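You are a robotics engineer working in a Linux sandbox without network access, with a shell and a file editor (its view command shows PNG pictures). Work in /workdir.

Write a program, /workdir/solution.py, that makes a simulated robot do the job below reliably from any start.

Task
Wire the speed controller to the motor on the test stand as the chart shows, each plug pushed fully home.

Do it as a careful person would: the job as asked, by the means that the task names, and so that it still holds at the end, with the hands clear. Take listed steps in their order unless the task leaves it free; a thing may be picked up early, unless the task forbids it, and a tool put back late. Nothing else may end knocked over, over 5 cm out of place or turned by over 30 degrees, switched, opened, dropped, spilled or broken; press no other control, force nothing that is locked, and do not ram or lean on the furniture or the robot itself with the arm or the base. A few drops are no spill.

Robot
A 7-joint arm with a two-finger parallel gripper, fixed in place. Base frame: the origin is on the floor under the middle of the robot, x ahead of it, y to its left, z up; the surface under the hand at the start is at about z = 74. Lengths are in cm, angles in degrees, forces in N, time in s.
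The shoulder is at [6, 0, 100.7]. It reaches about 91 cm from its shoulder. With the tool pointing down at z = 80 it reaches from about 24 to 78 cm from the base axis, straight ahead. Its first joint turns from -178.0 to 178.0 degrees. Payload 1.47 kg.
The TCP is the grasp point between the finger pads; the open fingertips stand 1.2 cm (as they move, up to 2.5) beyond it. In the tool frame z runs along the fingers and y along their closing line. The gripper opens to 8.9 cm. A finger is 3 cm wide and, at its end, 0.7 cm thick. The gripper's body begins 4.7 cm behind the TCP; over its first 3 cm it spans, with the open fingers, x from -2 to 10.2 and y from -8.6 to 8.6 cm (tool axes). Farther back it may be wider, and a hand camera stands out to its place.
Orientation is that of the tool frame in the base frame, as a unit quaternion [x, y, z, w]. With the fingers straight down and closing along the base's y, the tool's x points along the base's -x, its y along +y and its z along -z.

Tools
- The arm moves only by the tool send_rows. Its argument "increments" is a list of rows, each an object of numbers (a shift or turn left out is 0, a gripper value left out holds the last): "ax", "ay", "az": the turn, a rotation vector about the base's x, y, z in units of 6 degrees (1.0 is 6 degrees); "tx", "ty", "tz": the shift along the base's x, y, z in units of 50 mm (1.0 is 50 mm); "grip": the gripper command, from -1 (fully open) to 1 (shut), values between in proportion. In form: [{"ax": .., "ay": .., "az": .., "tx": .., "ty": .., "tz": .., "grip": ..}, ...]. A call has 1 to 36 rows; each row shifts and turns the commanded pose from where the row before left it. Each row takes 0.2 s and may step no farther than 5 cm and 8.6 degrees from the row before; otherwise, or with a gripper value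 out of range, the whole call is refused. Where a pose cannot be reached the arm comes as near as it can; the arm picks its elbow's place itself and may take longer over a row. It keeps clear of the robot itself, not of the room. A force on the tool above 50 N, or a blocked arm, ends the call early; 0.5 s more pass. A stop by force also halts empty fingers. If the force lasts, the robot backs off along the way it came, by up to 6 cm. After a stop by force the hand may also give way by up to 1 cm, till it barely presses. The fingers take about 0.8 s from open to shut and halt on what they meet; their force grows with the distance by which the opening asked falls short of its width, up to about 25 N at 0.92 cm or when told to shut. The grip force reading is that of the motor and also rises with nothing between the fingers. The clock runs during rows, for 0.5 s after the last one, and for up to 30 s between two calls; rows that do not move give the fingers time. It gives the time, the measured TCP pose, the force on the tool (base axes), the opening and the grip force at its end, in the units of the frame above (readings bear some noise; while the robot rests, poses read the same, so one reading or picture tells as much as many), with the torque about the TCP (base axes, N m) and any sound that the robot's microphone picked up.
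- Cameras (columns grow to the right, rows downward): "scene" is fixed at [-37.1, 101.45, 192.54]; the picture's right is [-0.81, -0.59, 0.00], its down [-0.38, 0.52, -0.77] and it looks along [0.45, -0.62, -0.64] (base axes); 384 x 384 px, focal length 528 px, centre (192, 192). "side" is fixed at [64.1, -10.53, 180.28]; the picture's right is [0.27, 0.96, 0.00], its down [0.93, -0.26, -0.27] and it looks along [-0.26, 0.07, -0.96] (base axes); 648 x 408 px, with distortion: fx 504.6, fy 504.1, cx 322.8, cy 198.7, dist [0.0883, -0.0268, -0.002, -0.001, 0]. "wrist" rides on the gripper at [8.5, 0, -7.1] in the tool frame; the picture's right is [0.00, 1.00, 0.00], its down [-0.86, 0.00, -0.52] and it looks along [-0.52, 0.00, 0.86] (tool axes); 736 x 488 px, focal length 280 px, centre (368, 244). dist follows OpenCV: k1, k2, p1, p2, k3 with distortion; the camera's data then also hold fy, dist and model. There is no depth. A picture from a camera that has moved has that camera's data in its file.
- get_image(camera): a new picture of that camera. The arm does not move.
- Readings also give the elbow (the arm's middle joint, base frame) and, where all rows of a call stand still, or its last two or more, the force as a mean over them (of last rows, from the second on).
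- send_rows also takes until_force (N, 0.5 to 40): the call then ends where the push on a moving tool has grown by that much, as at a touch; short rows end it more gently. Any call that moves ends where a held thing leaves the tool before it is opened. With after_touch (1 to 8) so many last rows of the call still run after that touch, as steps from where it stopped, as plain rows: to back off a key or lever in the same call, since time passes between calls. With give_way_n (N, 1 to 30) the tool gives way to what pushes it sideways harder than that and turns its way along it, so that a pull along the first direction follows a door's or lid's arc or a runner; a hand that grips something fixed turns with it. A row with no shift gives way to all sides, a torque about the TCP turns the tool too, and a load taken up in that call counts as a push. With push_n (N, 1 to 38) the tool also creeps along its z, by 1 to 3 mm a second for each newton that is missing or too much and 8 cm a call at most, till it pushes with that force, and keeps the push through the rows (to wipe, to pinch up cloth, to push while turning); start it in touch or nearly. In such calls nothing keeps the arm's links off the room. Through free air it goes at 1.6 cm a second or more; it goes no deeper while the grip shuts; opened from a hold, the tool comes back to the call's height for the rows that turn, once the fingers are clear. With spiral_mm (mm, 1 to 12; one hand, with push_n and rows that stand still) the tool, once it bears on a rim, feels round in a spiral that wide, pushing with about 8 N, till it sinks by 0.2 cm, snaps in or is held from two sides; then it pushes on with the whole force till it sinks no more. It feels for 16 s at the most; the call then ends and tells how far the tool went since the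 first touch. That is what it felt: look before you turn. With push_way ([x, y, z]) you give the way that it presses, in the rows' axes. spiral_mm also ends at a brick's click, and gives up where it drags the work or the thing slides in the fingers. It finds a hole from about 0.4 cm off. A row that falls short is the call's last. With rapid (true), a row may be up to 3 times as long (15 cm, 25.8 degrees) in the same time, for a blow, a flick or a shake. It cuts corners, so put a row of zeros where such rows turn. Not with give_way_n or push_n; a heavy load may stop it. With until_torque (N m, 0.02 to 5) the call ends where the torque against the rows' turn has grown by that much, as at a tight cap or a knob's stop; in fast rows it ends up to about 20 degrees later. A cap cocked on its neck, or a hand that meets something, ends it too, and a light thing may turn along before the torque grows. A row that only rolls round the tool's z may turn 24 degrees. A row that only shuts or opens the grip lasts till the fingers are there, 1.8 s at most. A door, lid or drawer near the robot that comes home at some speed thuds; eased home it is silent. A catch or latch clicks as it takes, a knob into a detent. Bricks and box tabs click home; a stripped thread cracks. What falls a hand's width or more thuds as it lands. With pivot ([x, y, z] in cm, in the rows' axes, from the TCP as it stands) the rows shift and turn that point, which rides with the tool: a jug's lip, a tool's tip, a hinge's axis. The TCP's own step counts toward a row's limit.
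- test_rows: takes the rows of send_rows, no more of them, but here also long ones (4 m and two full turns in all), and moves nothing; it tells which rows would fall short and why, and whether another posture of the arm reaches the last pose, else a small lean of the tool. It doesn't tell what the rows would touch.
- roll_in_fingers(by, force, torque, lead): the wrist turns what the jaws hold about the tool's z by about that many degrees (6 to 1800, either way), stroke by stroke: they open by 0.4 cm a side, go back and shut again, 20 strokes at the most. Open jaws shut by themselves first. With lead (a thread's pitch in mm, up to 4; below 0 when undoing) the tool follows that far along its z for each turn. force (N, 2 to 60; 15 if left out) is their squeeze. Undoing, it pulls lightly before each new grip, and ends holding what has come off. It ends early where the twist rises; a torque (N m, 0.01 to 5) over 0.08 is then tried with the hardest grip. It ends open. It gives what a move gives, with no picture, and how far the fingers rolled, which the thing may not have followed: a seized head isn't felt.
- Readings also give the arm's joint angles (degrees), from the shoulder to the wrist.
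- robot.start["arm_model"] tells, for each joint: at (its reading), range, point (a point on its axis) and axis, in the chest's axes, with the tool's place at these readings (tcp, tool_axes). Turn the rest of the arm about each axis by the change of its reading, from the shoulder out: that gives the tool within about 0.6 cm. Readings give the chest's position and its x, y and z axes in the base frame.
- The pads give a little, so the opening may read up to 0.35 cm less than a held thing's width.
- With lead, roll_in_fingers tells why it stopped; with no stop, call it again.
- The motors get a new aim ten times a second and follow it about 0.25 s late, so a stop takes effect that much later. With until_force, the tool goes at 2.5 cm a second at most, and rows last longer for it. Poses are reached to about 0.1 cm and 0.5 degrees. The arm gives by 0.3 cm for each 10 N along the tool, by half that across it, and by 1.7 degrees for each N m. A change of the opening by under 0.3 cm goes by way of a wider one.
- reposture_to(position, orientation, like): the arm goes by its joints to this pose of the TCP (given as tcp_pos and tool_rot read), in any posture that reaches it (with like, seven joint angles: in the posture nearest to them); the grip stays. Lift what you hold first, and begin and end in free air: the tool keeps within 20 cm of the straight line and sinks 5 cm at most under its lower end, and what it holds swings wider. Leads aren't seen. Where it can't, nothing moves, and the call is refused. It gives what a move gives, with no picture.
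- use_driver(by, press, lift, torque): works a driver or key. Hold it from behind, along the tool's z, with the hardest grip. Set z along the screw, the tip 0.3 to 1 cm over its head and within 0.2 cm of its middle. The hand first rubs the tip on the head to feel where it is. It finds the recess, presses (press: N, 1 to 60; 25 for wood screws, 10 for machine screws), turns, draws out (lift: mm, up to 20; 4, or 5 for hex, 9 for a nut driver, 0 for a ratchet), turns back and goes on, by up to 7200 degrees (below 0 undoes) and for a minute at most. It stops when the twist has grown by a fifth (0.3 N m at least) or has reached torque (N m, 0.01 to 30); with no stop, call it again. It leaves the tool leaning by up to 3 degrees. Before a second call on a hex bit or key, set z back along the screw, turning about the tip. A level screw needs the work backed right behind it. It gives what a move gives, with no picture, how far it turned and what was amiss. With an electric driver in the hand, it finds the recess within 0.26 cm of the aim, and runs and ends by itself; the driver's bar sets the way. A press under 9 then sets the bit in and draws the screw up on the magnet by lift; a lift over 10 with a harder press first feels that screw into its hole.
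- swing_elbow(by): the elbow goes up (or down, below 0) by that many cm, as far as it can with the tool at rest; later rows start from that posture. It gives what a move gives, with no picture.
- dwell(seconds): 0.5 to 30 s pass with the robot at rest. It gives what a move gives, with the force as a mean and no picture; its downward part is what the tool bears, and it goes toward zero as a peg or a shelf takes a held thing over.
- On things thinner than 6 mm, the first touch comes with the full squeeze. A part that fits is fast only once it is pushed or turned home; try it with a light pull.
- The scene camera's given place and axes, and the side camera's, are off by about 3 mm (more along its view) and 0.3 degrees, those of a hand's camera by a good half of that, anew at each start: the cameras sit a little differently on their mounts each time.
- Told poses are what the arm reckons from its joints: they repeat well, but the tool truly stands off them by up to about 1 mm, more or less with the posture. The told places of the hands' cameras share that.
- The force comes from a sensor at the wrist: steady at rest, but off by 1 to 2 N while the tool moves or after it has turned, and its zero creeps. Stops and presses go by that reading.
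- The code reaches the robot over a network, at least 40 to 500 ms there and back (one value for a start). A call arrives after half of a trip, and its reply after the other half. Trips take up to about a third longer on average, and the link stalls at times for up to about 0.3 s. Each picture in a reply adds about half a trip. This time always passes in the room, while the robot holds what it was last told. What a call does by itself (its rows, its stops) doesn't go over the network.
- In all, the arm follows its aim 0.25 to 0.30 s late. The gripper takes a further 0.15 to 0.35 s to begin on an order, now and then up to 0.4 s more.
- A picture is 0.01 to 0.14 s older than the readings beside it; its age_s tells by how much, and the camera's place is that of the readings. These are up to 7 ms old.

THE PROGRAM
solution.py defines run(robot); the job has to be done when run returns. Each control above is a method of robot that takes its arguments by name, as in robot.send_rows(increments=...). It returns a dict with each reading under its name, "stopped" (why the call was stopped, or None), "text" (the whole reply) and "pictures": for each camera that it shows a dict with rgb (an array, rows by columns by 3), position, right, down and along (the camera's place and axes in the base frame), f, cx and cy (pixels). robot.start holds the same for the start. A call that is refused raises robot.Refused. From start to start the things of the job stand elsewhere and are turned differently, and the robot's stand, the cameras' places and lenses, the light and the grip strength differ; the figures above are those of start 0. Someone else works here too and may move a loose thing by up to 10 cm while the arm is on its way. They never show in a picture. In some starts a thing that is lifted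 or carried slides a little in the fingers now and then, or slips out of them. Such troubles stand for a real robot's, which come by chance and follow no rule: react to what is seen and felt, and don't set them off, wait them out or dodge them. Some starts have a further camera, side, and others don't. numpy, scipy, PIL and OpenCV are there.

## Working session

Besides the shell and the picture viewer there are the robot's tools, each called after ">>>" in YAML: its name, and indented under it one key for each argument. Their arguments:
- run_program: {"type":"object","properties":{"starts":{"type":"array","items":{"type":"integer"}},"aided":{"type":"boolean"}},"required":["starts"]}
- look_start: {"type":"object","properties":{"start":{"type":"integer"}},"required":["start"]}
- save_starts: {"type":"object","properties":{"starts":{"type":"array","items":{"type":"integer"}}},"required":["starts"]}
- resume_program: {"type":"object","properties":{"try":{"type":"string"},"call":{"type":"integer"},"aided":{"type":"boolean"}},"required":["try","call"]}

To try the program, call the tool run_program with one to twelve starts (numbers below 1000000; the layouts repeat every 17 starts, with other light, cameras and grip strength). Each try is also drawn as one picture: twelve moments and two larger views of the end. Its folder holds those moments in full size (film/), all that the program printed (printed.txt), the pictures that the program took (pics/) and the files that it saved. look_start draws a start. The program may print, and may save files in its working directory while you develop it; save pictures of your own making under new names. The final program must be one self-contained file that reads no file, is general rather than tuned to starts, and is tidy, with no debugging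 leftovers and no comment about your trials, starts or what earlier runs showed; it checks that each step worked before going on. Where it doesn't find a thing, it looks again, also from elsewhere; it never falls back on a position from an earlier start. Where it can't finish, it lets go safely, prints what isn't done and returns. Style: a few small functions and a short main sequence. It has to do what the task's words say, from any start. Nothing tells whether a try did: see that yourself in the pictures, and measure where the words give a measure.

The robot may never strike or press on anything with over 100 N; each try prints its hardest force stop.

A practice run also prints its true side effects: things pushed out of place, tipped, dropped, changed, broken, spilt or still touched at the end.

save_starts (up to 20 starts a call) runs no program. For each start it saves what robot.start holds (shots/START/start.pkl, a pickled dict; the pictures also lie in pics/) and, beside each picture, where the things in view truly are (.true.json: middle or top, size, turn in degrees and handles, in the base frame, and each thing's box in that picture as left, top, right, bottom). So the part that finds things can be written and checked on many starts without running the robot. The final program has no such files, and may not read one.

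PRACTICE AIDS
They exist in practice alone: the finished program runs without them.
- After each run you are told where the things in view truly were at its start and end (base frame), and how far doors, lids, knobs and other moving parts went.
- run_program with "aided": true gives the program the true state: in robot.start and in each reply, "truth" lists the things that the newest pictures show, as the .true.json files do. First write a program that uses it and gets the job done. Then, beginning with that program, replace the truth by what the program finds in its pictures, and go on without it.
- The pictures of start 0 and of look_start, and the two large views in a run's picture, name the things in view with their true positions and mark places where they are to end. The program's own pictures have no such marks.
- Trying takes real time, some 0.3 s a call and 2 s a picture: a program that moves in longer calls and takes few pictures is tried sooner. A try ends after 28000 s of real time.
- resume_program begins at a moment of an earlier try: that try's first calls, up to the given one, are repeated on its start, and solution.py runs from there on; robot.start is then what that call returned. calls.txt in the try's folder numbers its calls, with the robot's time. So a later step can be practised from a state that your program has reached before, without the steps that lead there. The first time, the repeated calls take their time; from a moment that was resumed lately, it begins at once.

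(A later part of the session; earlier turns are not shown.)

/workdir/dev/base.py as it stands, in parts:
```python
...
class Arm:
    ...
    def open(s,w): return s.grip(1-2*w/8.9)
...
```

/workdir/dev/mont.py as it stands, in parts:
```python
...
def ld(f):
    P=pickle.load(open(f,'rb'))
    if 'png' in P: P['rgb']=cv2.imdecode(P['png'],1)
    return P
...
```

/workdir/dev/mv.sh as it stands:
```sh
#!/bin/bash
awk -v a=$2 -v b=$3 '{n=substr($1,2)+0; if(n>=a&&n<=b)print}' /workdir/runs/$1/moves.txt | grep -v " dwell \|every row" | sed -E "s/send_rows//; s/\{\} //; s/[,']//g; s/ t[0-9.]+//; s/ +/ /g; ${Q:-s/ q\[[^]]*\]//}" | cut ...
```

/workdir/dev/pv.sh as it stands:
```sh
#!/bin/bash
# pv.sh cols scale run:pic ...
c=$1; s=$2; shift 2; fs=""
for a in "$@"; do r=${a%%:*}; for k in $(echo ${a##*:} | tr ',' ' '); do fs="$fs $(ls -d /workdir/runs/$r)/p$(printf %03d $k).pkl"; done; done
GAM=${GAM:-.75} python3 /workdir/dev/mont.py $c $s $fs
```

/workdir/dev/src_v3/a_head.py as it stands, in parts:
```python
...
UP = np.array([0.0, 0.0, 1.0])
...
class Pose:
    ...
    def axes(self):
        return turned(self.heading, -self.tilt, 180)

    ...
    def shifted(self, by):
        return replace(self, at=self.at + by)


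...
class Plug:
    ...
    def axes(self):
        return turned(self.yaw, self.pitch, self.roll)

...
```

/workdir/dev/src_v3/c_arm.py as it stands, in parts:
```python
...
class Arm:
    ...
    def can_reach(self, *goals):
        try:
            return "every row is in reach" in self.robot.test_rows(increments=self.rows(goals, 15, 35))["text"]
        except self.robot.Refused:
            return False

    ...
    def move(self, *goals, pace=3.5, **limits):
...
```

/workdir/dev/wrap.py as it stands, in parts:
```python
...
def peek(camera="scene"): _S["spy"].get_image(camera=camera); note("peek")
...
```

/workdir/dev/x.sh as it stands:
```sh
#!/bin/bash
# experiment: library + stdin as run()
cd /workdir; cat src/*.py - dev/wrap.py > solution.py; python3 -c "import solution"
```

```bash
cd /workdir && CROP=150,60,630,380 dev/pv.sh 3 1.1 013_start17:14,15 013_start22:15 013_start18:18,19 013_start23:15,16 013_start31:15 013_start32:16; grep " pic " runs/013_start17/moves.txt | sed -n 16,18p;  grep -m1 -A4 "black 1" runs/013_start{23,31,32}/log.txt | cut -c1-220
```

```text
c78 pic 15 [([32.3, -0.7, 74.8], -158.0, 90)]
c81 pic 16 []
c86 pic 17 []
runs/013_start23/log.txt:[c76 p13 t150] ===== black 1
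runs/013_start23/log.txt-[c80 p14 t156] guesses [(([-12.34,   3.79]), 105, 0.66)]
runs/013_start23/log.txt-[c88 p16 t169] examined Plug(colour='black', at=([33.8 , -4.68, 74.53]), yaw=104.55, pitch=0.98, roll=0.0, match=0.48) [-12.33   3.77   0.52]
runs/013_start23/log.txt-[c93 p17 t176] guesses [(([-12.38,   3.92]), 103, 0.70), (([-3.67,  3.78]), 268, 0.68), (([-3.66,  4.66]), 448, 0.68)]
runs/013_start23/log.txt-[c100 p19 t186] examined Plug(colour='black', at=([42.38, -4.65, 75.12]), yaw=624.15, pitch=23.36, roll=90.0, match=0.24) [-3.76  3.82  1.11]
--
runs/013_start31/log.txt:[c73 p14 t174] ===== black 1
runs/013_start31/log.txt-[c77 p15 t182] guesses [(([-8.55,  2.01]), 267, 0.48)]
runs/013_start31/log.txt-[c84 p17 t193] examined Plug(colour='black', at=([37.41, -5.7 , 74.94]), yaw=447.70, pitch=9.47, roll=90.0, match=0.50) [-8.75  2.79  1.07]
runs/013_start31/log.txt-[c90 p18 t202] guesses [(([-8.6 ,  2.56]), 264, 0.64), (([-8.43,  3.64]), 77, 0.59)]
runs/013_start31/log.txt-[c98 p20 t216] examined Plug(colour='black', at=([37.93, -4.87, 75.33]), yaw=261.62, pitch=18.14, roll=90.0, match=0.30) [-8.22  3.62  1.46]
--
runs/013_start32/log.txt:[c81 p14 t177] ===== black 1
runs/013_start32/log.txt-[c85 p15 t184] guesses [(([-12.03,   3.96]), 87, 0.63)]
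runs/013_start32/log.txt-[c92 p17 t194] examined Plug(colour='black', at=([ 44.06, -14.47,  75.47]), yaw=268.72, pitch=17.42, roll=90.0, match=0.40) [-12.07   4.     1.42]
runs/013_start32/log.txt-[c97 p18 t201] guesses [(([-12.36,   4.01]), 96, 0.67)]
runs/013_start32/log.txt-[c104 p20 t212] examined Plug(colour='black', at=([ 43.99, -14.5 ,  75.08]), yaw=92.39, pitch=12.82, roll=90.0, match=0.40) [-12.14   3.96   1.02]
```

View /workdir/v/m.png

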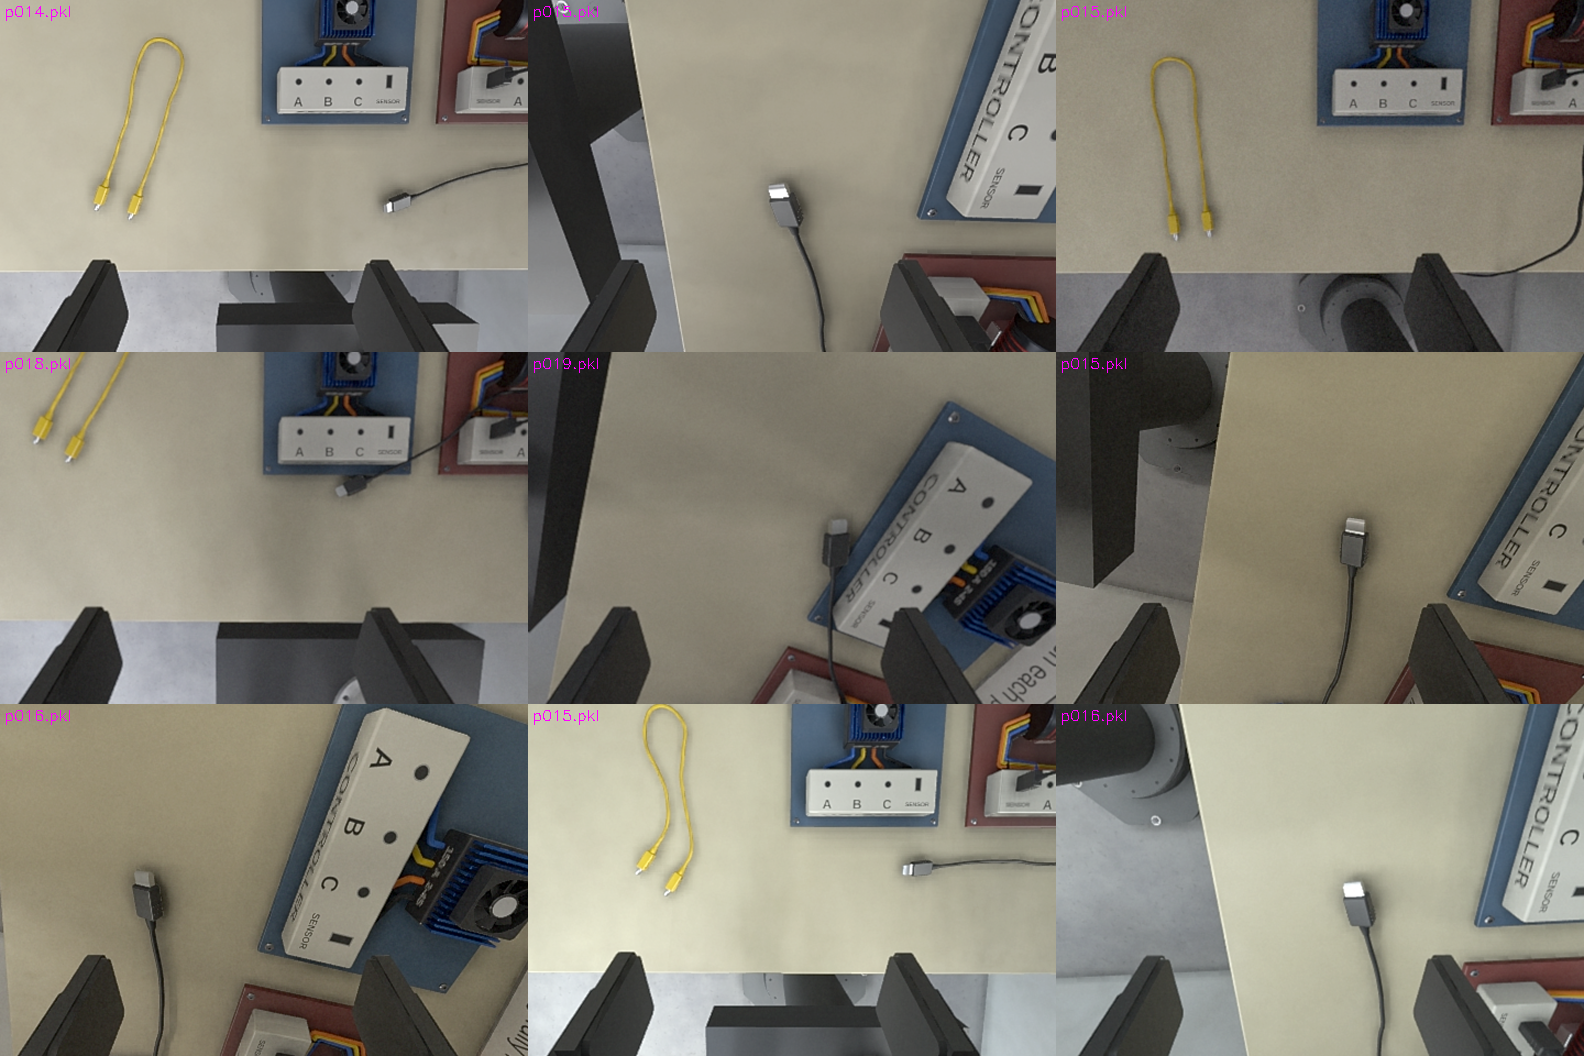

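```bash
cd /workdir && for s in 24 25 18; do n=$(grep -n "heard: pop" runs/013_start$s/moves.txt | tail -1 | cut -d: -f2 | cut -d' ' -f1 | tr -d c); Q='s/x/x/' dev/mv.sh 013_start$s $((n-5)) $n; echo; done;  dev/mv.sh 013_start22 60 66; dev/mv.sh 013_start22 95 104
```

```text
c387 24 {until_force: 3} [48.96 -25.03 81.1] F[0.2 -0.1 0.0] w1.08 q[119 -18 -162 144 -45 -16 -164] stopped in row 17: the force on the tool changed b
c388 16 {until_force: 9} [48.97 -25.04 80.79] F[0.9 -0.3 0.1] w1.08 q[121 -18 -164 145 -43 -18 -166] stopped in row 10: the force on the tool changed 
c389 24 {until_force: 21} [49.06 -25.08 80.3] F[0.0 0.5 1.4] w1.08 q[123 -19 -166 145 -41 -19 -168] [heard: snap] stopped in row 18: the force on the 
c390 2 [48.94 -25.04 80.24] F[-0.5 -0.4 0.3] w1.8 q[123 -19 -166 145 -41 -18 -167] 
c392 18 [40.76 -24.46 101.99] F[-0.3 0.9 -0.2] w1.8 q[60 -43 -71 111 -39 91 -167] [heard: pop] 

c384 24 {until_force: 3} [43.86 -10.12 81.14] F[0.4 -0.3 -0.2] w1.12 q[-122 -26 94 164 -53 -37 -128] stopped in row 16: the force on the tool changed 
c385 16 {until_force: 9} [43.89 -10.14 80.87] F[1.1 -0.1 -1.5] w1.08 q[-124 -28 96 164 -52 -39 -129] stopped in row 8: the force on the tool changed b
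c386 24 {until_force: 21} [43.91 -10.11 80.35] F[-1.2 0.1 2.2] w1.08 q[-126 -29 98 164 -50 -41 -130] [heard: snap] stopped in row 15: the force on the
c387 2 [43.85 -10.1 80.33] F[-0.1 -0.3 0.2] w1.8 q[-126 -28 98 164 -51 -39 -129] 
c389 18 [35.69 -9.56 102.0] F[0.3 0.3 -0.1] w1.8 q[-125 -38 75 111 -147 -85 -44] [heard: pop] 

c630 24 {until_force: 3} [38.78 -15.04 81.13] F[0.5 -0.1 0.4] w1.1 q[-24 -2 -15 174 -29 -27 -174] stopped in row 17: the force on the tool changed by 
c631 16 {until_force: 9} [38.77 -15.03 80.87] F[0.2 0.0 0.5] w1.1 q[-24 0 -14 174 -28 -29 -175] stopped in row 8: the force on the tool changed by as 
c632 24 {until_force: 21} [38.92 -15.09 80.19] F[0.8 -0.4 0.0] w1.06 q[-20 3 -18 173 -27 -32 -176] [heard: snap] stopped in row 19: the force on the t
c633 2 [38.78 -15.1 80.19] F[0.2 0.3 0.2] w1.79 q[-20 2 -18 173 -27 -31 -175] 
c635 18 [30.64 -14.45 101.97] F[0.1 0.0 0.2] w1.79 q[27 -48 -40 136 -27 90 -165] [heard: pop] 

c61 pic 13 [([51.7 45.9 74.5] -132.0 89)]
c62 19 {until_force: 8} [47.1 5.11 85.89] F[-1.0 -0.9 0.2] w1.72 
c64 pic 14 [([46.9 6.0 82.6] -168.0 54)]
c66 14 [61.18 -1.65 82.47] F[-1.4 -0.2 0.5] w1.72 
c95 13 [61.14 -1.69 82.74] F[0.1 0.1 -0.3] w1.72 [heard: pop] 
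c97 10 {until_force: 8} [55.14 0.54 101.89] F[0.2 -0.5 -0.1] w1.72 
c98 8 {until_force: 8} [47.16 16.38 106.8] F[0.1 -0.4 0.1] w1.72 
c99 12 {until_force: 8} [47.08 1.05 85.95] F[0.1 0.2 -0.2] w1.69 
c101 pic 19 [([47.0 1.9 82.8] -170.0 55)]
c103 13 [61.07 -1.64 82.45] F[0.3 0.7 -0.5] w1.69 
```

```bash
cd /workdir && grep "pic" runs/013_start24/moves.txt | sed -n '52,60p' | cut -c1-20 | tr '\n' ' '; grep "pic" runs/013_start25/moves.txt | sed -n '50,58p' | cut -c1-14 | tr '\n' ' '; grep -A1 "yellow 1" runs/013_start{18,24,25,33,21}/log.txt | cut -c1-120;  CROP=100,0,630,380 dev/pv.sh 3 1 013_start22:13,14,17,19 
```

```text
c342 pic 51 [([44.6, c345 pic 52 [([36.1, c359 pic 53 [] c363 pic 54 [([47.3, c366 pic 55 [([47.3, c379 pic 56 [([47.4, c382 pic 57 [([36.5, c396 pic 58 [([32.5, c399 pic 59 [] c338 pic 49 [( c341 pic 50 [( c356 pic 51 [] c360 pic 52 [( c363 pic 53 [( c376 pic 54 [( c379 pic 55 [( c393 pic 56 [( c396 pic 57 [] runs/013_start18/log.txt:[c598 p87 t1427] ===== yellow 1
runs/013_start18/log.txt-[c602 p88 t1436] guesses [(([-0.13, 34.44]), 118, 0.74)]
--
runs/013_start24/log.txt:[c355 p52 t799] ===== yellow 1
runs/013_start24/log.txt-[c359 p53 t808] guesses [(([-3.44, 31.74]), 130, 0.84), (([12.27, 18.99]), 334, 0.45)]
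--
runs/013_start25/log.txt:[c351 p50 t782] ===== yellow 1
runs/013_start25/log.txt-[c356 p51 t792] guesses [(([-1.02, 34.36]), 121, 0.84), (([12.4 , 19.25]), 328, 0.46)]
--
runs/013_start33/log.txt:[c384 p54 t826] ===== yellow 1
runs/013_start33/log.txt-[c388 p55 t836] guesses [(([-3.21, 33.26]), 127, 0.76)]
--
runs/013_start21/log.txt:[c336 p50 t702] ===== yellow 1
runs/013_start21/log.txt-[c340 p51 t710] guesses [(([-5.54, 30.02]), 140, 0.77)]
```

View /workdir/v/m.png

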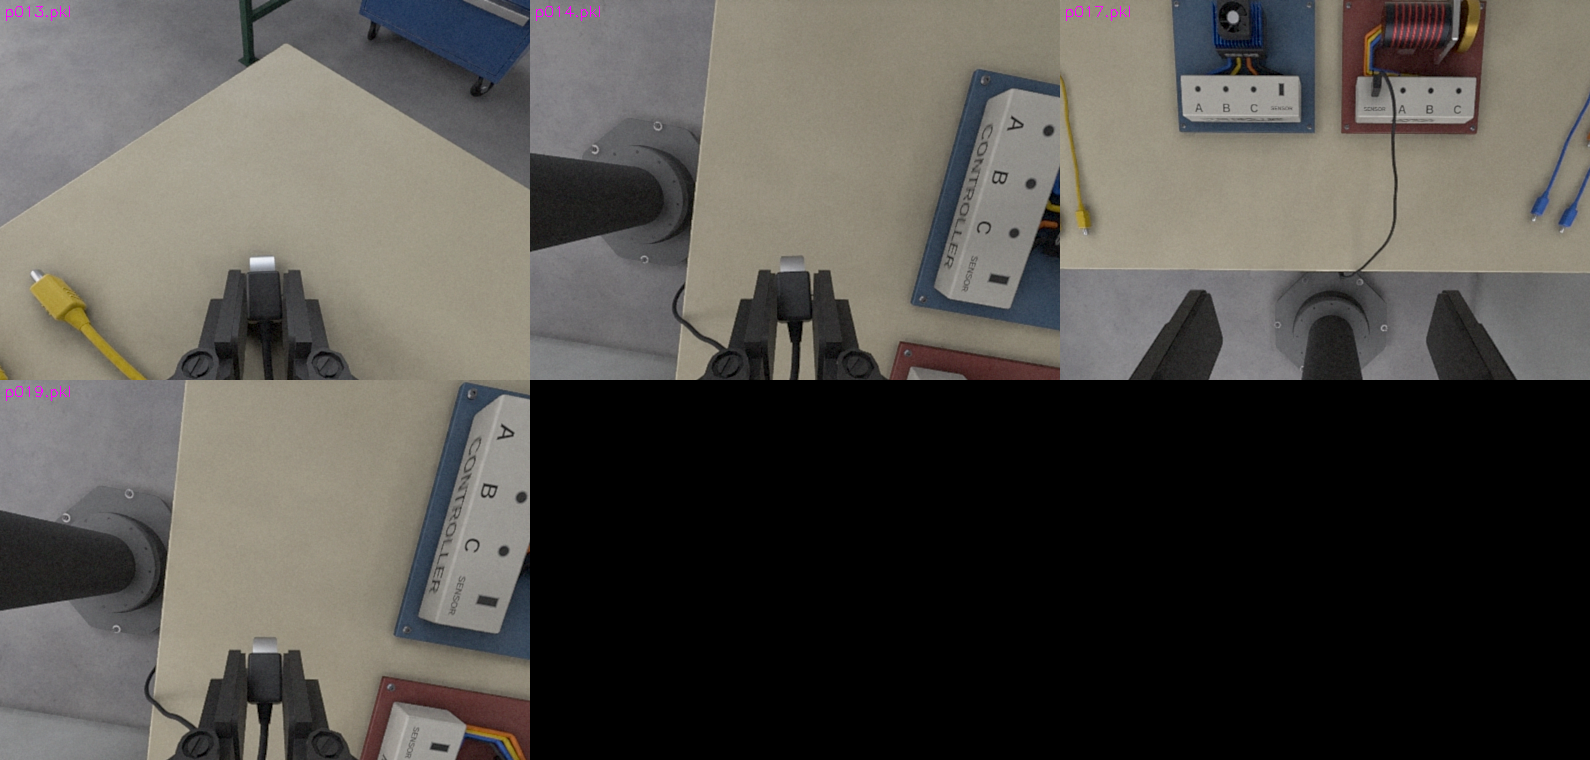

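```bash
cd /workdir && CROP=200,0,730,300 dev/pv.sh 3 1 013_start24:53,57,58 013_start25:51,55,56 013_start18:88 013_start33:55,60
```

```text
(no output)
```

View /workdir/v/m.png

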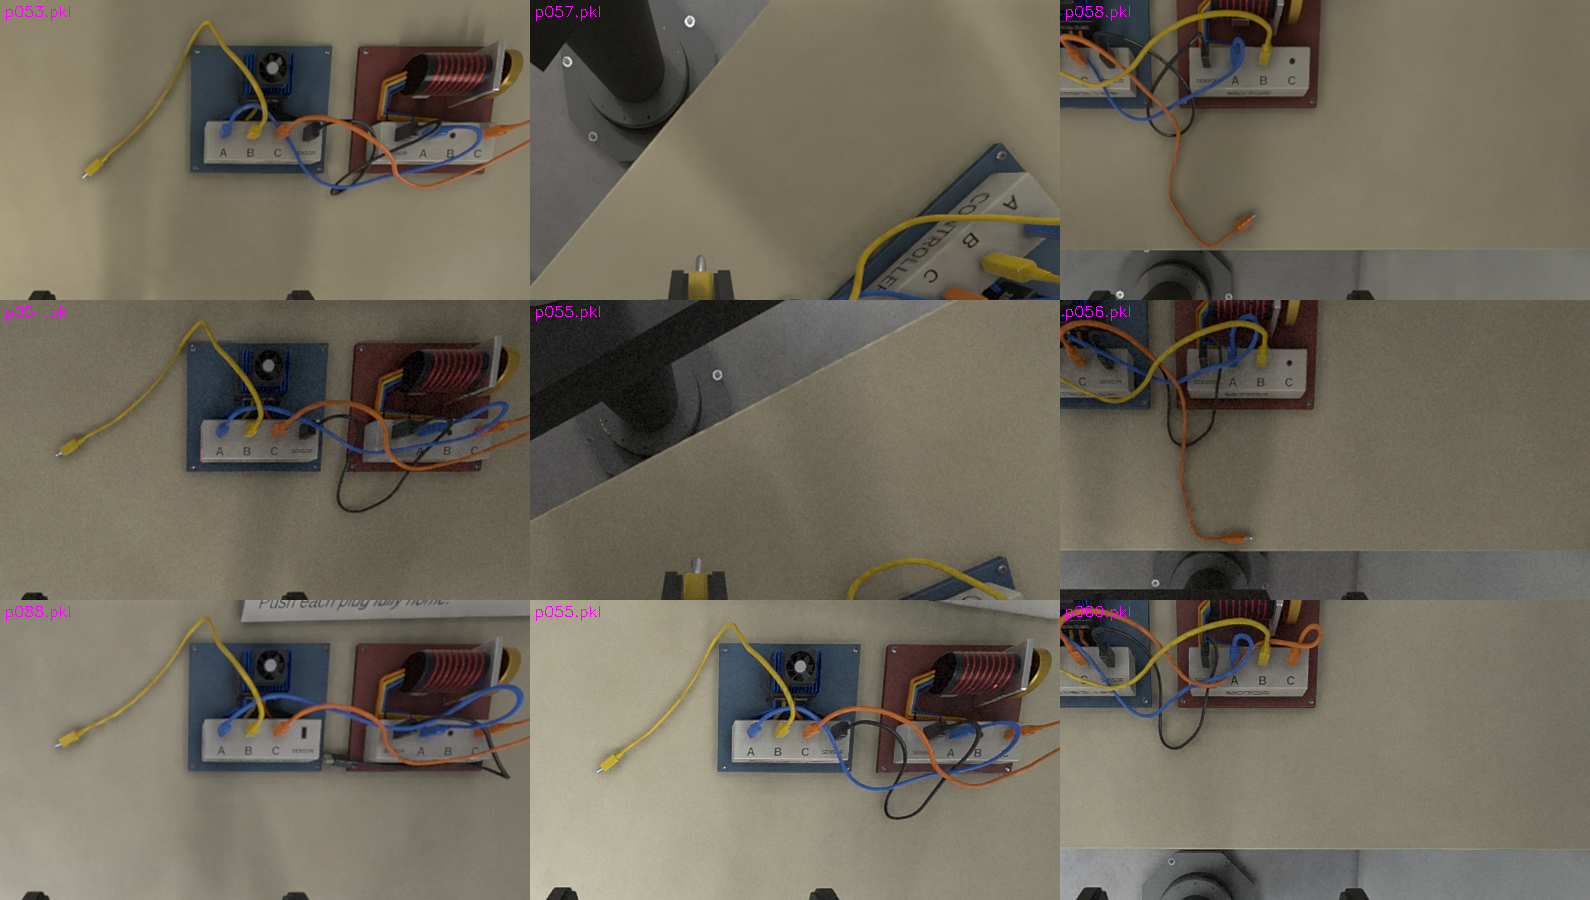

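```bash
cd /workdir && ls shots/7/pics shots/8/pics shots/1/pics 2>/dev/null | tr '\n' ' '; sed -n 388,392p runs/013_start25/calls.txt | cut -c1-100; dev/x.sh <<'E'
def run(robot):
    arm=Arm(robot); home=arm.pose
    def pk():
        for c in ("scene","side","wrist"):
            try: peek(c)
            except Exception as e: pass
    pk()
    free = replace(home, tilt=home.tilt + 10).shifted(-4 * home.axes[:, 2])
    clear = replace(free, tilt=5).shifted(np.array([-6,0,6.]))
    for p in (free,clear,clear.shifted(5*UP)):
        arm.move(p,pace=1.5); pk()
E
```

```text
shots/1/pics: 000_scene.json 000_scene.png 000_scene.true.json 000_side.json 000_side.png 000_side.true.json 000_wrist.json 000_wrist.png 000_wrist.true.json  shots/7/pics: 000_scene.json 000_scene.png 000_scene.true.json 000_side.json 000_side.png 000_side.true.json 000_wrist.json 000_wrist.png 000_wrist.true.json  shots/8/pics: 000_scene.json 000_scene.png 000_scene.true.json 000_side.json 000_side.png 000_side.true.json 000_wrist.json 000_wrist.png 000_wrist.true.json 388 865.6 s test_rows
389 870.2 s send_rows
390 875.8 s send_rows
391 878.2 s send_rows
392 879.5 s dwell
```

>>> resume_program:
  try: "013_start25"
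  call: 387
  aided: true

```text
start 25: the program ran to its end; ended at 876 s after 15 calls; force stops 1, the hardest at 50 N; side effects: none; picture: runs/014_start25/film.png
truly, at the start (base frame, cm): motor lead middle [54.1, -30.3, 74.3]; bullet plug middle [42.5, -27.2, 74.5], turned -95.0 degrees; bullet plug middle [42.2, -31.4, 74.5], turned -95.0 degrees; motor lead middle [54.0, 37.6, 74.3]; bullet plug middle [44.7, 45.1, 74.5], turned -119.0 degrees; bullet plug middle [42.7, 41.4, 74.5], turned -119.0 degrees; motor lead middle [43.3, -37.7, 74.3]; bullet plug middle [32.5, -32.7, 74.5], turned -105.0 degrees; bullet plug middle [31.4, -36.7, 74.5], turned -105.0 degrees; sensor lead middle [41.3, 30.5, 74.3]; sensor plug middle [29.3, 30.3, 74.5], turned -79.0 degrees; sensor plug middle [30.2, 26.2, 74.5], turned -79.0 degrees
truly, at the end (base frame, cm): motor lead middle [45.6, 2.2, 80.6]; bullet plug middle [46.1, -7.3, 77.8], turned -90.0 degrees; bullet plug middle [46.1, 16.9, 77.7], turned 30.0 degrees; motor lead middle [44.5, 3.7, 80.9]; bullet plug middle [46.1, -10.6, 77.8], turned 166.0 degrees; bullet plug middle [46.1, 13.6, 77.7], turned -90.0 degrees; motor lead middle [38.5, 0.9, 77.6]; bullet plug middle [27.2, -8.7, 74.8], turned 21.0 degrees; bullet plug middle [46.1, 10.3, 77.8], turned 15.0 degrees; sensor lead middle [42.9, -1.0, 78.4]; sensor plug middle [46.1, -4.0, 77.8], turned 180.0 degrees; sensor plug middle [46.1, 7.0, 77.8], turned 0.0 degrees; wiring chart middle [73.8, -8.6, 87.3], turned -89.0 degrees
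pics 12 setbacks 0
```

```bash
cd /workdir && dev/mv.sh 014_start25 0 20 | grep -v pic; cat > dev/pk.py <<'E'
# crops round the TCP (or given point) of peeks
exec(open('dev/off.py').read())
run=sys.argv[1]; ks=[int(k) for k in sys.argv[2].split(',')]; cols=int(sys.argv[3]); R=float(sys.argv[4]) if len(sys.argv)>4 else 22
ims=[]
for k in ks:
    P=ld(f'/workdir/runs/{run}/p{k:03d}.pkl'); A=np.column_stack([P[n] for n in('right','down','along')]); l=(P['tcp']-P['position'])@A
    c=np.array([P['cx'],P['cy']])+P['f']*l[:2]/l[2]; r=R*P['f']/l[2]
    if l[2]<20: c=np.array([368,244.]); r=260
    S=380; s=S/2/r
    ims.append(cv2.warpAffine((255*(P['rgb']/255)**.7).astype('u1'),np.array([[s,0,S/2-s*c[0]],[0,s,S/2-s*c[1]]]),(S,S),flags=cv2.INTER_CUBIC))
while len(ims)%cols: ims.append(ims[0]*0)
cv2.imwrite('v/m.png',np.vstack([np.hstack(ims[i:i+cols]) for i in range(0,len(ims),cols)])[...,::-1])
E
python3 dev/pk.py 014_start25 0,3,6,9,1,4,7,10,2,5,8,11 4
```

```text
c4 3 [41.65 -9.52 83.63] F[0.2 -0.3 -0.3] w1.8 
c8 6 [35.68 -9.54 89.6] F[0.2 -0.3 0.0] w1.8 [heard: pop] 
c12 4 [35.65 -9.55 94.69] F[-0.1 -0.4 -0.5] w1.8 
```

View /workdir/v/m.png

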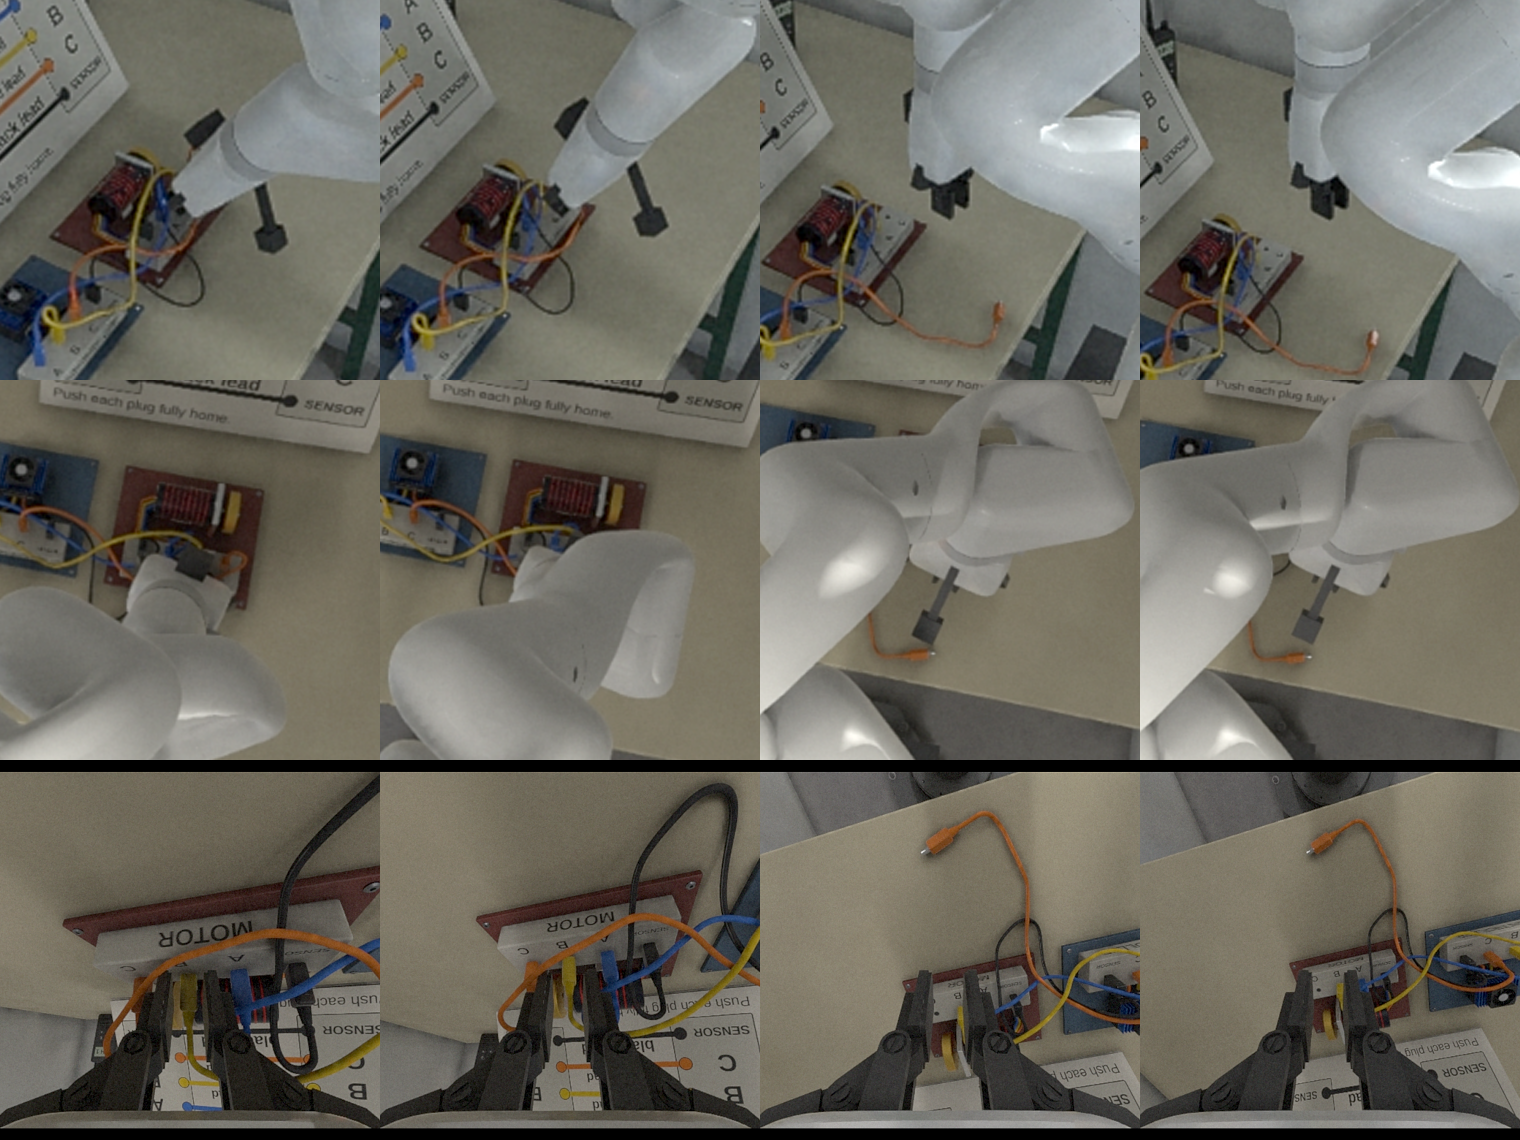

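```bash
cd /workdir && grep -n -A12 "def .*leave\|def retreat\|def release" dev/src_v2/d_plan.py | head -40; dev/x.sh <<'E'
def run(robot):
    arm=Arm(robot); home=arm.pose
    free = replace(home, tilt=home.tilt + 10).shifted(-4 * home.axes[:, 2])
    for back,tilt in ((4,-25),(2,-10),(0,0)):
        clear = replace(free, tilt=tilt).shifted(np.array([-back,0,8.]))
        print(back,tilt,arm.can_reach(free,clear,clear.shifted(10*UP)))
    clear = replace(free, tilt=-10).shifted(np.array([-2,0,8.]))
    mid = replace(free, tilt=-17).shifted(np.array([-1,0,4.]))
    for p in (free,mid,clear,clear.shifted(5*UP)):
        arm.move(p,pace=1.5); peek("wrist"); peek("scene")
    print(arm.sounds)
E
```

```text
(no output)
```

>>> resume_program:
  try: "013_start25"
  call: 387

```text
start 25: the program ran to its end; ended at 875 s after 15 calls; force stops 0; side effects: none; picture: runs/015_start25/film.png
truly, at the start (base frame, cm): motor lead middle [54.1, -30.3, 74.3]; bullet plug middle [42.5, -27.2, 74.5], turned -95.0 degrees; bullet plug middle [42.2, -31.4, 74.5], turned -95.0 degrees; motor lead middle [54.0, 37.6, 74.3]; bullet plug middle [44.7, 45.1, 74.5], turned -119.0 degrees; bullet plug middle [42.7, 41.4, 74.5], turned -119.0 degrees; motor lead middle [43.3, -37.7, 74.3]; bullet plug middle [32.5, -32.7, 74.5], turned -105.0 degrees; bullet plug middle [31.4, -36.7, 74.5], turned -105.0 degrees; sensor lead middle [41.3, 30.5, 74.3]; sensor plug middle [29.3, 30.3, 74.5], turned -79.0 degrees; sensor plug middle [30.2, 26.2, 74.5], turned -79.0 degrees
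truly, at the end (base frame, cm): motor lead middle [45.5, 2.2, 80.5]; bullet plug middle [46.1, -7.3, 77.8], turned -90.0 degrees; bullet plug middle [46.1, 16.9, 77.7], turned 30.0 degrees; motor lead middle [44.8, 3.7, 80.9]; bullet plug middle [46.1, -10.6, 77.8], turned 166.0 degrees; bullet plug middle [46.1, 13.6, 77.7], turned -90.0 degrees; motor lead middle [43.9, -3.7, 81.2]; bullet plug middle [46.0, -13.9, 77.8], turned -93.0 degrees; bullet plug middle [46.1, 10.3, 77.7], turned 15.0 degrees; sensor lead middle [42.9, -0.9, 78.3]; sensor plug middle [46.1, -4.0, 77.8], turned 180.0 degrees; sensor plug middle [46.1, 7.0, 77.8], turned 0.0 degrees; wiring chart middle [73.8, -8.6, 87.3], turned -89.0 degrees
4 -25 True
2 -10 True
0 0 True
set()
pics 8 setbacks 0
```

```bash
cd /workdir && python3 dev/pk.py 015_start25 0,2,4,6,1,3,5,7 4 16; grep -n -B2 -A10 "snap" dev/src_v2/d_plan.py | tail -32
```

```text
364:        """From over a socket, push the plug in and leave it; False if it did not snap home."""
365-        arm, above = self.arm, self.arm.pose
366-        arm.feel(-2.4 * UP, 3, 0.1)
367-        sounds = arm.reading["text"]
368-        note("rim", arm.place_of(hold.tip) - self.stand.sockets[name])
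369-        sounds += arm.call("send_rows", increments=[{}] * 10, push_n=15, spiral_mm=5, push_way=[0, 0, -1])["text"]
370:        note("pushed", name, arm.place_of(hold.tip) - self.stand.sockets[name], "snap" in sounds)
371:        if "snap" in sounds:
372-            self.bench.seated[name] = hold, arm.pose
373-            arm.grip(arm.opening + 0.8)
374-        else:
375-            peek("wrist")
376-            arm.move(above, pace=0.5)
377-        arm.move(*self.way_off(arm.pose), pace=1.5)
378-        return name in self.bench.seated
379-
380-    def way_off(self, home):
381-        free = replace(home, tilt=home.tilt + 10).shifted(-4 * home.axes[:, 2])
--
393-                if self.push_home(hold, name):
394-                    return
395:        raise Setback(f"the {hold.plug.colour} plug did not snap in")
396-
397-    def unplug(self, name):
398-        """Pull a plug out again and lift its whole lead clear of the bench."""
399-        arm, (hold, home) = self.arm, self.bench.seated[name]
400-        free, clear = self.way_off(home)
401-        arm.fly(over(clear, self.stand.table + 27))
402-        arm.grip(hold.plug.width + 1.2)
403-        arm.settle(clear, free, home.shifted(0.1 * UP), pace=1.5)
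404-        arm.grip(0)
405-        self.gripped(hold.plug)
```

View /workdir/v/m.png

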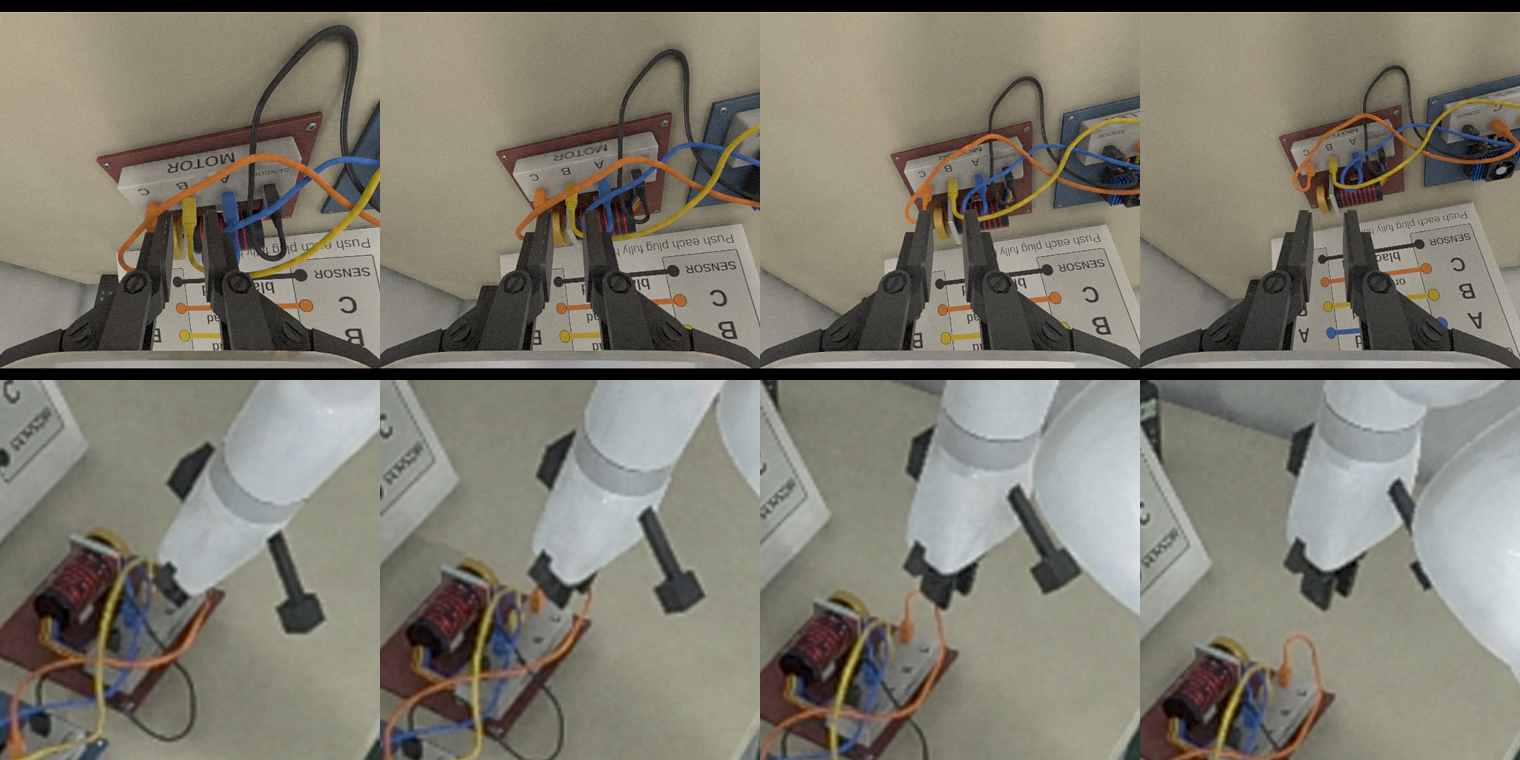

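```bash
cd /workdir && Q='s/x/x/' dev/mv.sh 014_start25 0 20 | grep -v pic;  Q='s/x/x/' dev/mv.sh 015_start25 0 20 | grep -v pic; cat runs/014_start25/calls.txt | tail -16 | tr '\n' ';'; ls runs/014_start25; sed -n 380,392p dev/src_v2/d_plan.py; grep -B6 "force on the tool" runs/013_start22/moves.txt | grep -B6 "exceed\|50 N\|above" | cut -c1-250 | tail -8
```

```text
c4 3 [41.65 -9.52 83.63] F[0.2 -0.3 -0.3] w1.8 q[-108 -18 75 149 -113 -25 -74] 
c8 6 [35.68 -9.54 89.6] F[0.2 -0.3 0.0] w1.8 q[-130 -41 88 125 -138 -69 -50] [heard: pop] 
c12 4 [35.65 -9.55 94.69] F[-0.1 -0.4 -0.5] w1.8 q[-127 -40 82 120 -142 -76 -47] 
c4 3 [41.69 -9.59 83.6] F[0.4 -0.3 -0.1] w1.8 q[-109 -18 76 148 -113 -26 -74] 
c7 3 [40.61 -9.52 87.59] F[0.5 -0.2 -0.7] w1.8 q[-114 -32 77 138 -124 -46 -59] 
c10 3 [39.66 -9.47 91.65] F[0.1 -0.1 -0.3] w1.8 q[-118 -36 77 128 -132 -60 -51] 
c13 4 [39.69 -9.49 96.7] F[0.0 -0.4 -0.4] w1.8 q[-116 -37 71 123 -136 -68 -48] 
387 865.4 s send_rows;388 865.6 s get_image;389 866.0 s get_image;390 866.5 s get_image;391 868.3 s send_rows;392 868.6 s get_image;393 869.0 s get_image;394 869.4 s get_image;395 871.7 s send_rows;396 871.9 s get_image;397 872.3 s get_image;398 872.7 s get_image;399 874.5 s send_rows;400 874.7 s get_image;401 875.1 s get_image;402 875.5 s get_image;calls.txt
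film
film.png
log.txt
moves.txt
p000.pkl
p001.pkl
p002.pkl
p003.pkl
p004.pkl
p005.pkl
p006.pkl
p007.pkl
p008.pkl
p009.pkl
p010.pkl
p011.pkl
pics
printed.txt
solution.py
    def way_off(self, home):
        free = replace(home, tilt=home.tilt + 10).shifted(-4 * home.axes[:, 2])
        return [free, replace(free, tilt=5).shifted(6 * UP - 6 * self.stand.axes[:, 0])]

    def plug_in(self, hold, name, lift):
        for attempt in range(4):
            if attempt or not hold.can_go_home:
                hold = self.regrip(hold)
            self.ferry(name, lift)
            hold = self.measure(hold)
            way = hold.can_go_home and self.way_to(hold, name)
            if way:
                self.arm.settle(*way, pace=1.5)
c525 send_rows 1 {} t1318.0 [58.82, -13.92, 82.41] F[2.1, 0.6, -0.5] w1.09 q[-42, 21, 35, 130, 73, -5, 93]  
c526 send_rows 24 {'until_force': 3} t1322.3 [58.87, -13.92, 80.93] F[0.5, -0.2, -1.9] w1.09 q[-52, 28, 47, 128, 77, -12, 85]  stopped in row 18: the force on the tool changed by as much as was asked; the commanded pose now lies on the row's line, as
c527 send_rows 16 {'until_force': 9} t1325.0 [58.87, -13.91, 80.73] F[0.4, 0.1, -0.4] w1.09 q[-57, 32, 53, 128, 74, -16, 85]  stopped in row 10: the force on the tool changed by as much as was asked; the commanded pose now lies on the row's line, as 
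c528 send_rows 24 {'until_force': 21} t1329.3 [58.98, -13.95, 80.22] F[1.9, -0.1, 1.0] w1.12 q[-60, 34, 55, 128, 70, -18, 86] ['heard: snap'] stopped in row 18: the force on the tool changed by as much as was asked; the commanded pose now lies on the
c529 send_rows 2 {} t1331.3 [58.96, -13.95, 80.21] F[0.2, -0.3, 0.1] w1.79 q[-61, 35, 57, 129, 69, -19, 87]  
c530 test 'every row is in reach'
c531 send_rows 18 {} t1332.5 [58.77, -13.94, 79.92] F[0.4, 0.3, 0.7] w1.79 q[-59, 34, 55, 129, 70, -18, 87]  stopped in row 1: the force on the tool passed its limit at 50 N (the readings are from after the stop); the commanded pose is now the measur
```

```bash
cd /workdir && cat > /tmp/t.py <<'E'
import glob,re
for r in sorted(glob.glob('runs/013*')):
    L=open(r+'/moves.txt').read().split('\n'); out=[]
    for i,l in enumerate(L):
        if 'heard: snap' in l:
            a=L[i+1]; j=i+2
            while ' test ' in L[j]: j+=1
            b=L[j]
            try:
                t=lambda s:float(re.search(r' t([\d.]+) ',s)[1]); q=lambda s:eval(re.search(r'q(\[.*?\])',s)[1]); p=eval(re.search(r't[\d.]+ (\[.*?\])',a)[1])
                if q(a)[5]<5 or t(b)-t(a)>5.5: print(r[-2:],a.split()[0],[round(x) for x in p[:2]],q(a),q(b),j-i-2,round(t(b)-t(a),1),'POP' if 'pop' in b else '')
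            except Exception as e: pass
E
python3 /tmp/t.py | tr -d ,
```

```text
17 c643 [44 -15] [2 9 -33 164 -28 -29 -166] [31 -37 -43 130 -24 84 -166] 1 5.5 
18 c433 [39 -12] [53 -23 -84 176 9 -23 134] [-23 -37 -2 140 -3 81 157] 1 4.8 
18 c521 [39 -19] [50 -31 -88 167 27 -15 107] [-27 -30 -7 135 -6 79 148] 1 4.8 
18 c633 [39 -15] [-20 2 -18 173 -27 -31 -175] [27 -48 -40 136 -27 90 -165] 1 5.0 POP
20 c491 [43 -10] [87 -31 -110 172 9 -41 136] [-20 -31 2 136 -1 79 162] 1 4.8 
21 c296 [43 -10] [80 -20 -98 169 14 -26 141] [-19 -30 1 135 -1 80 163] 1 4.3 
22 c345 [59 -7] [-42 29 34 144 8 -30 154] [-24 -2 14 110 0 77 171] 1 4.6 
22 c382 [59 16] [-18 28 39 135 28 -15 132] [18 4 1 103 -1 78 169] 1 4.6 
22 c448 [59 14] [55 29 -46 135 -44 -15 -115] [11 2 5 106 1 78 -164] 1 4.5 
22 c485 [59 -10] [27 32 -44 142 -26 -32 -141] [-104 12 98 108 -11 78 -168] 1 4.7 
22 c529 [59 -14] [-61 35 57 129 69 -19 87] [-59 34 55 129 70 -18 87] 1 1.2 
22 c625 [59 10] [-8 22 23 140 20 -17 154] [96 2 -85 107 2 78 175] 1 4.5 
23 c725 [44 -17] [69 -29 -97 162 28 -18 114] [-10 -24 -16 130 -8 78 158] 1 4.4 
23 c845 [44 0] [90 -25 -92 170 25 -27 130] [-15 -33 11 136 4 80 159] 1 4.5 
23 c920 [44 -20] [131 -11 -172 160 -31 -27 -174] [130 -11 -171 160 -32 -26 -174] 6 1.8 
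24 c390 [49 -25] [123 -19 -166 145 -41 -18 -167] [60 -43 -71 111 -39 91 -167] 1 4.7 POP
25 c150 [44 -7] [88 -18 -100 170 16 -29 145] [-30 -32 13 135 6 80 160] 1 4.8 
25 c311 [44 10] [129 -17 -106 167 34 -33 147] [124 -39 -75 111 146 -86 44] 1 5.1 
25 c387 [44 -10] [-126 -28 98 164 -51 -39 -129] [-125 -38 75 111 -147 -85 -44] 1 4.8 POP
28 c267 [49 1] [-10 7 16 142 136 4 36] [-34 -26 30 128 11 79 156] 1 4.5 
28 c417 [49 -25] [122 -18 -165 146 -39 -19 -169] [59 -43 -70 112 -39 91 -167] 1 4.5 
31 c762 [44 0] [92 -36 -88 167 46 -33 109] [-20 -33 16 136 6 81 157] 1 5.0 
31 c837 [44 -20] [131 -12 -174 161 -32 -30 -176] [131 -12 -174 161 -32 -30 -176] 6 3.2 
32 c441 [54 -6] [48 30 -64 146 -50 -28 -116] [1 -11 -8 118 -1 78 -172] 1 4.8 
32 c478 [54 -30] [-44 30 -3 130 -51 -28 -155] [-104 40 93 97 -39 92 -173] 1 4.8 
32 c693 [54 -10] [-16 16 10 131 128 2 45] [-16 -9 3 117 -1 77 168] 1 4.7 
33 c179 [54 2] [56 27 -61 149 -41 -26 -126] [56 26 -61 149 -42 -25 -126] 0 1.7 
33 c269 [54 11] [-47 31 66 144 50 -19 104] [-12 -10 25 117 3 77 162] 1 4.5 
33 c307 [54 -19] [-74 31 61 132 81 -14 70] [-33 -4 8 112 -2 76 156] 1 4.6 
33 c344 [54 5] [5 15 7 132 131 1 45] [102 39 -115 117 32 87 142] 1 5.9 
33 c382 [54 9] [68 32 -67 144 -56 -27 -107] [22 -10 -10 118 -1 77 -167] 1 4.6 
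```

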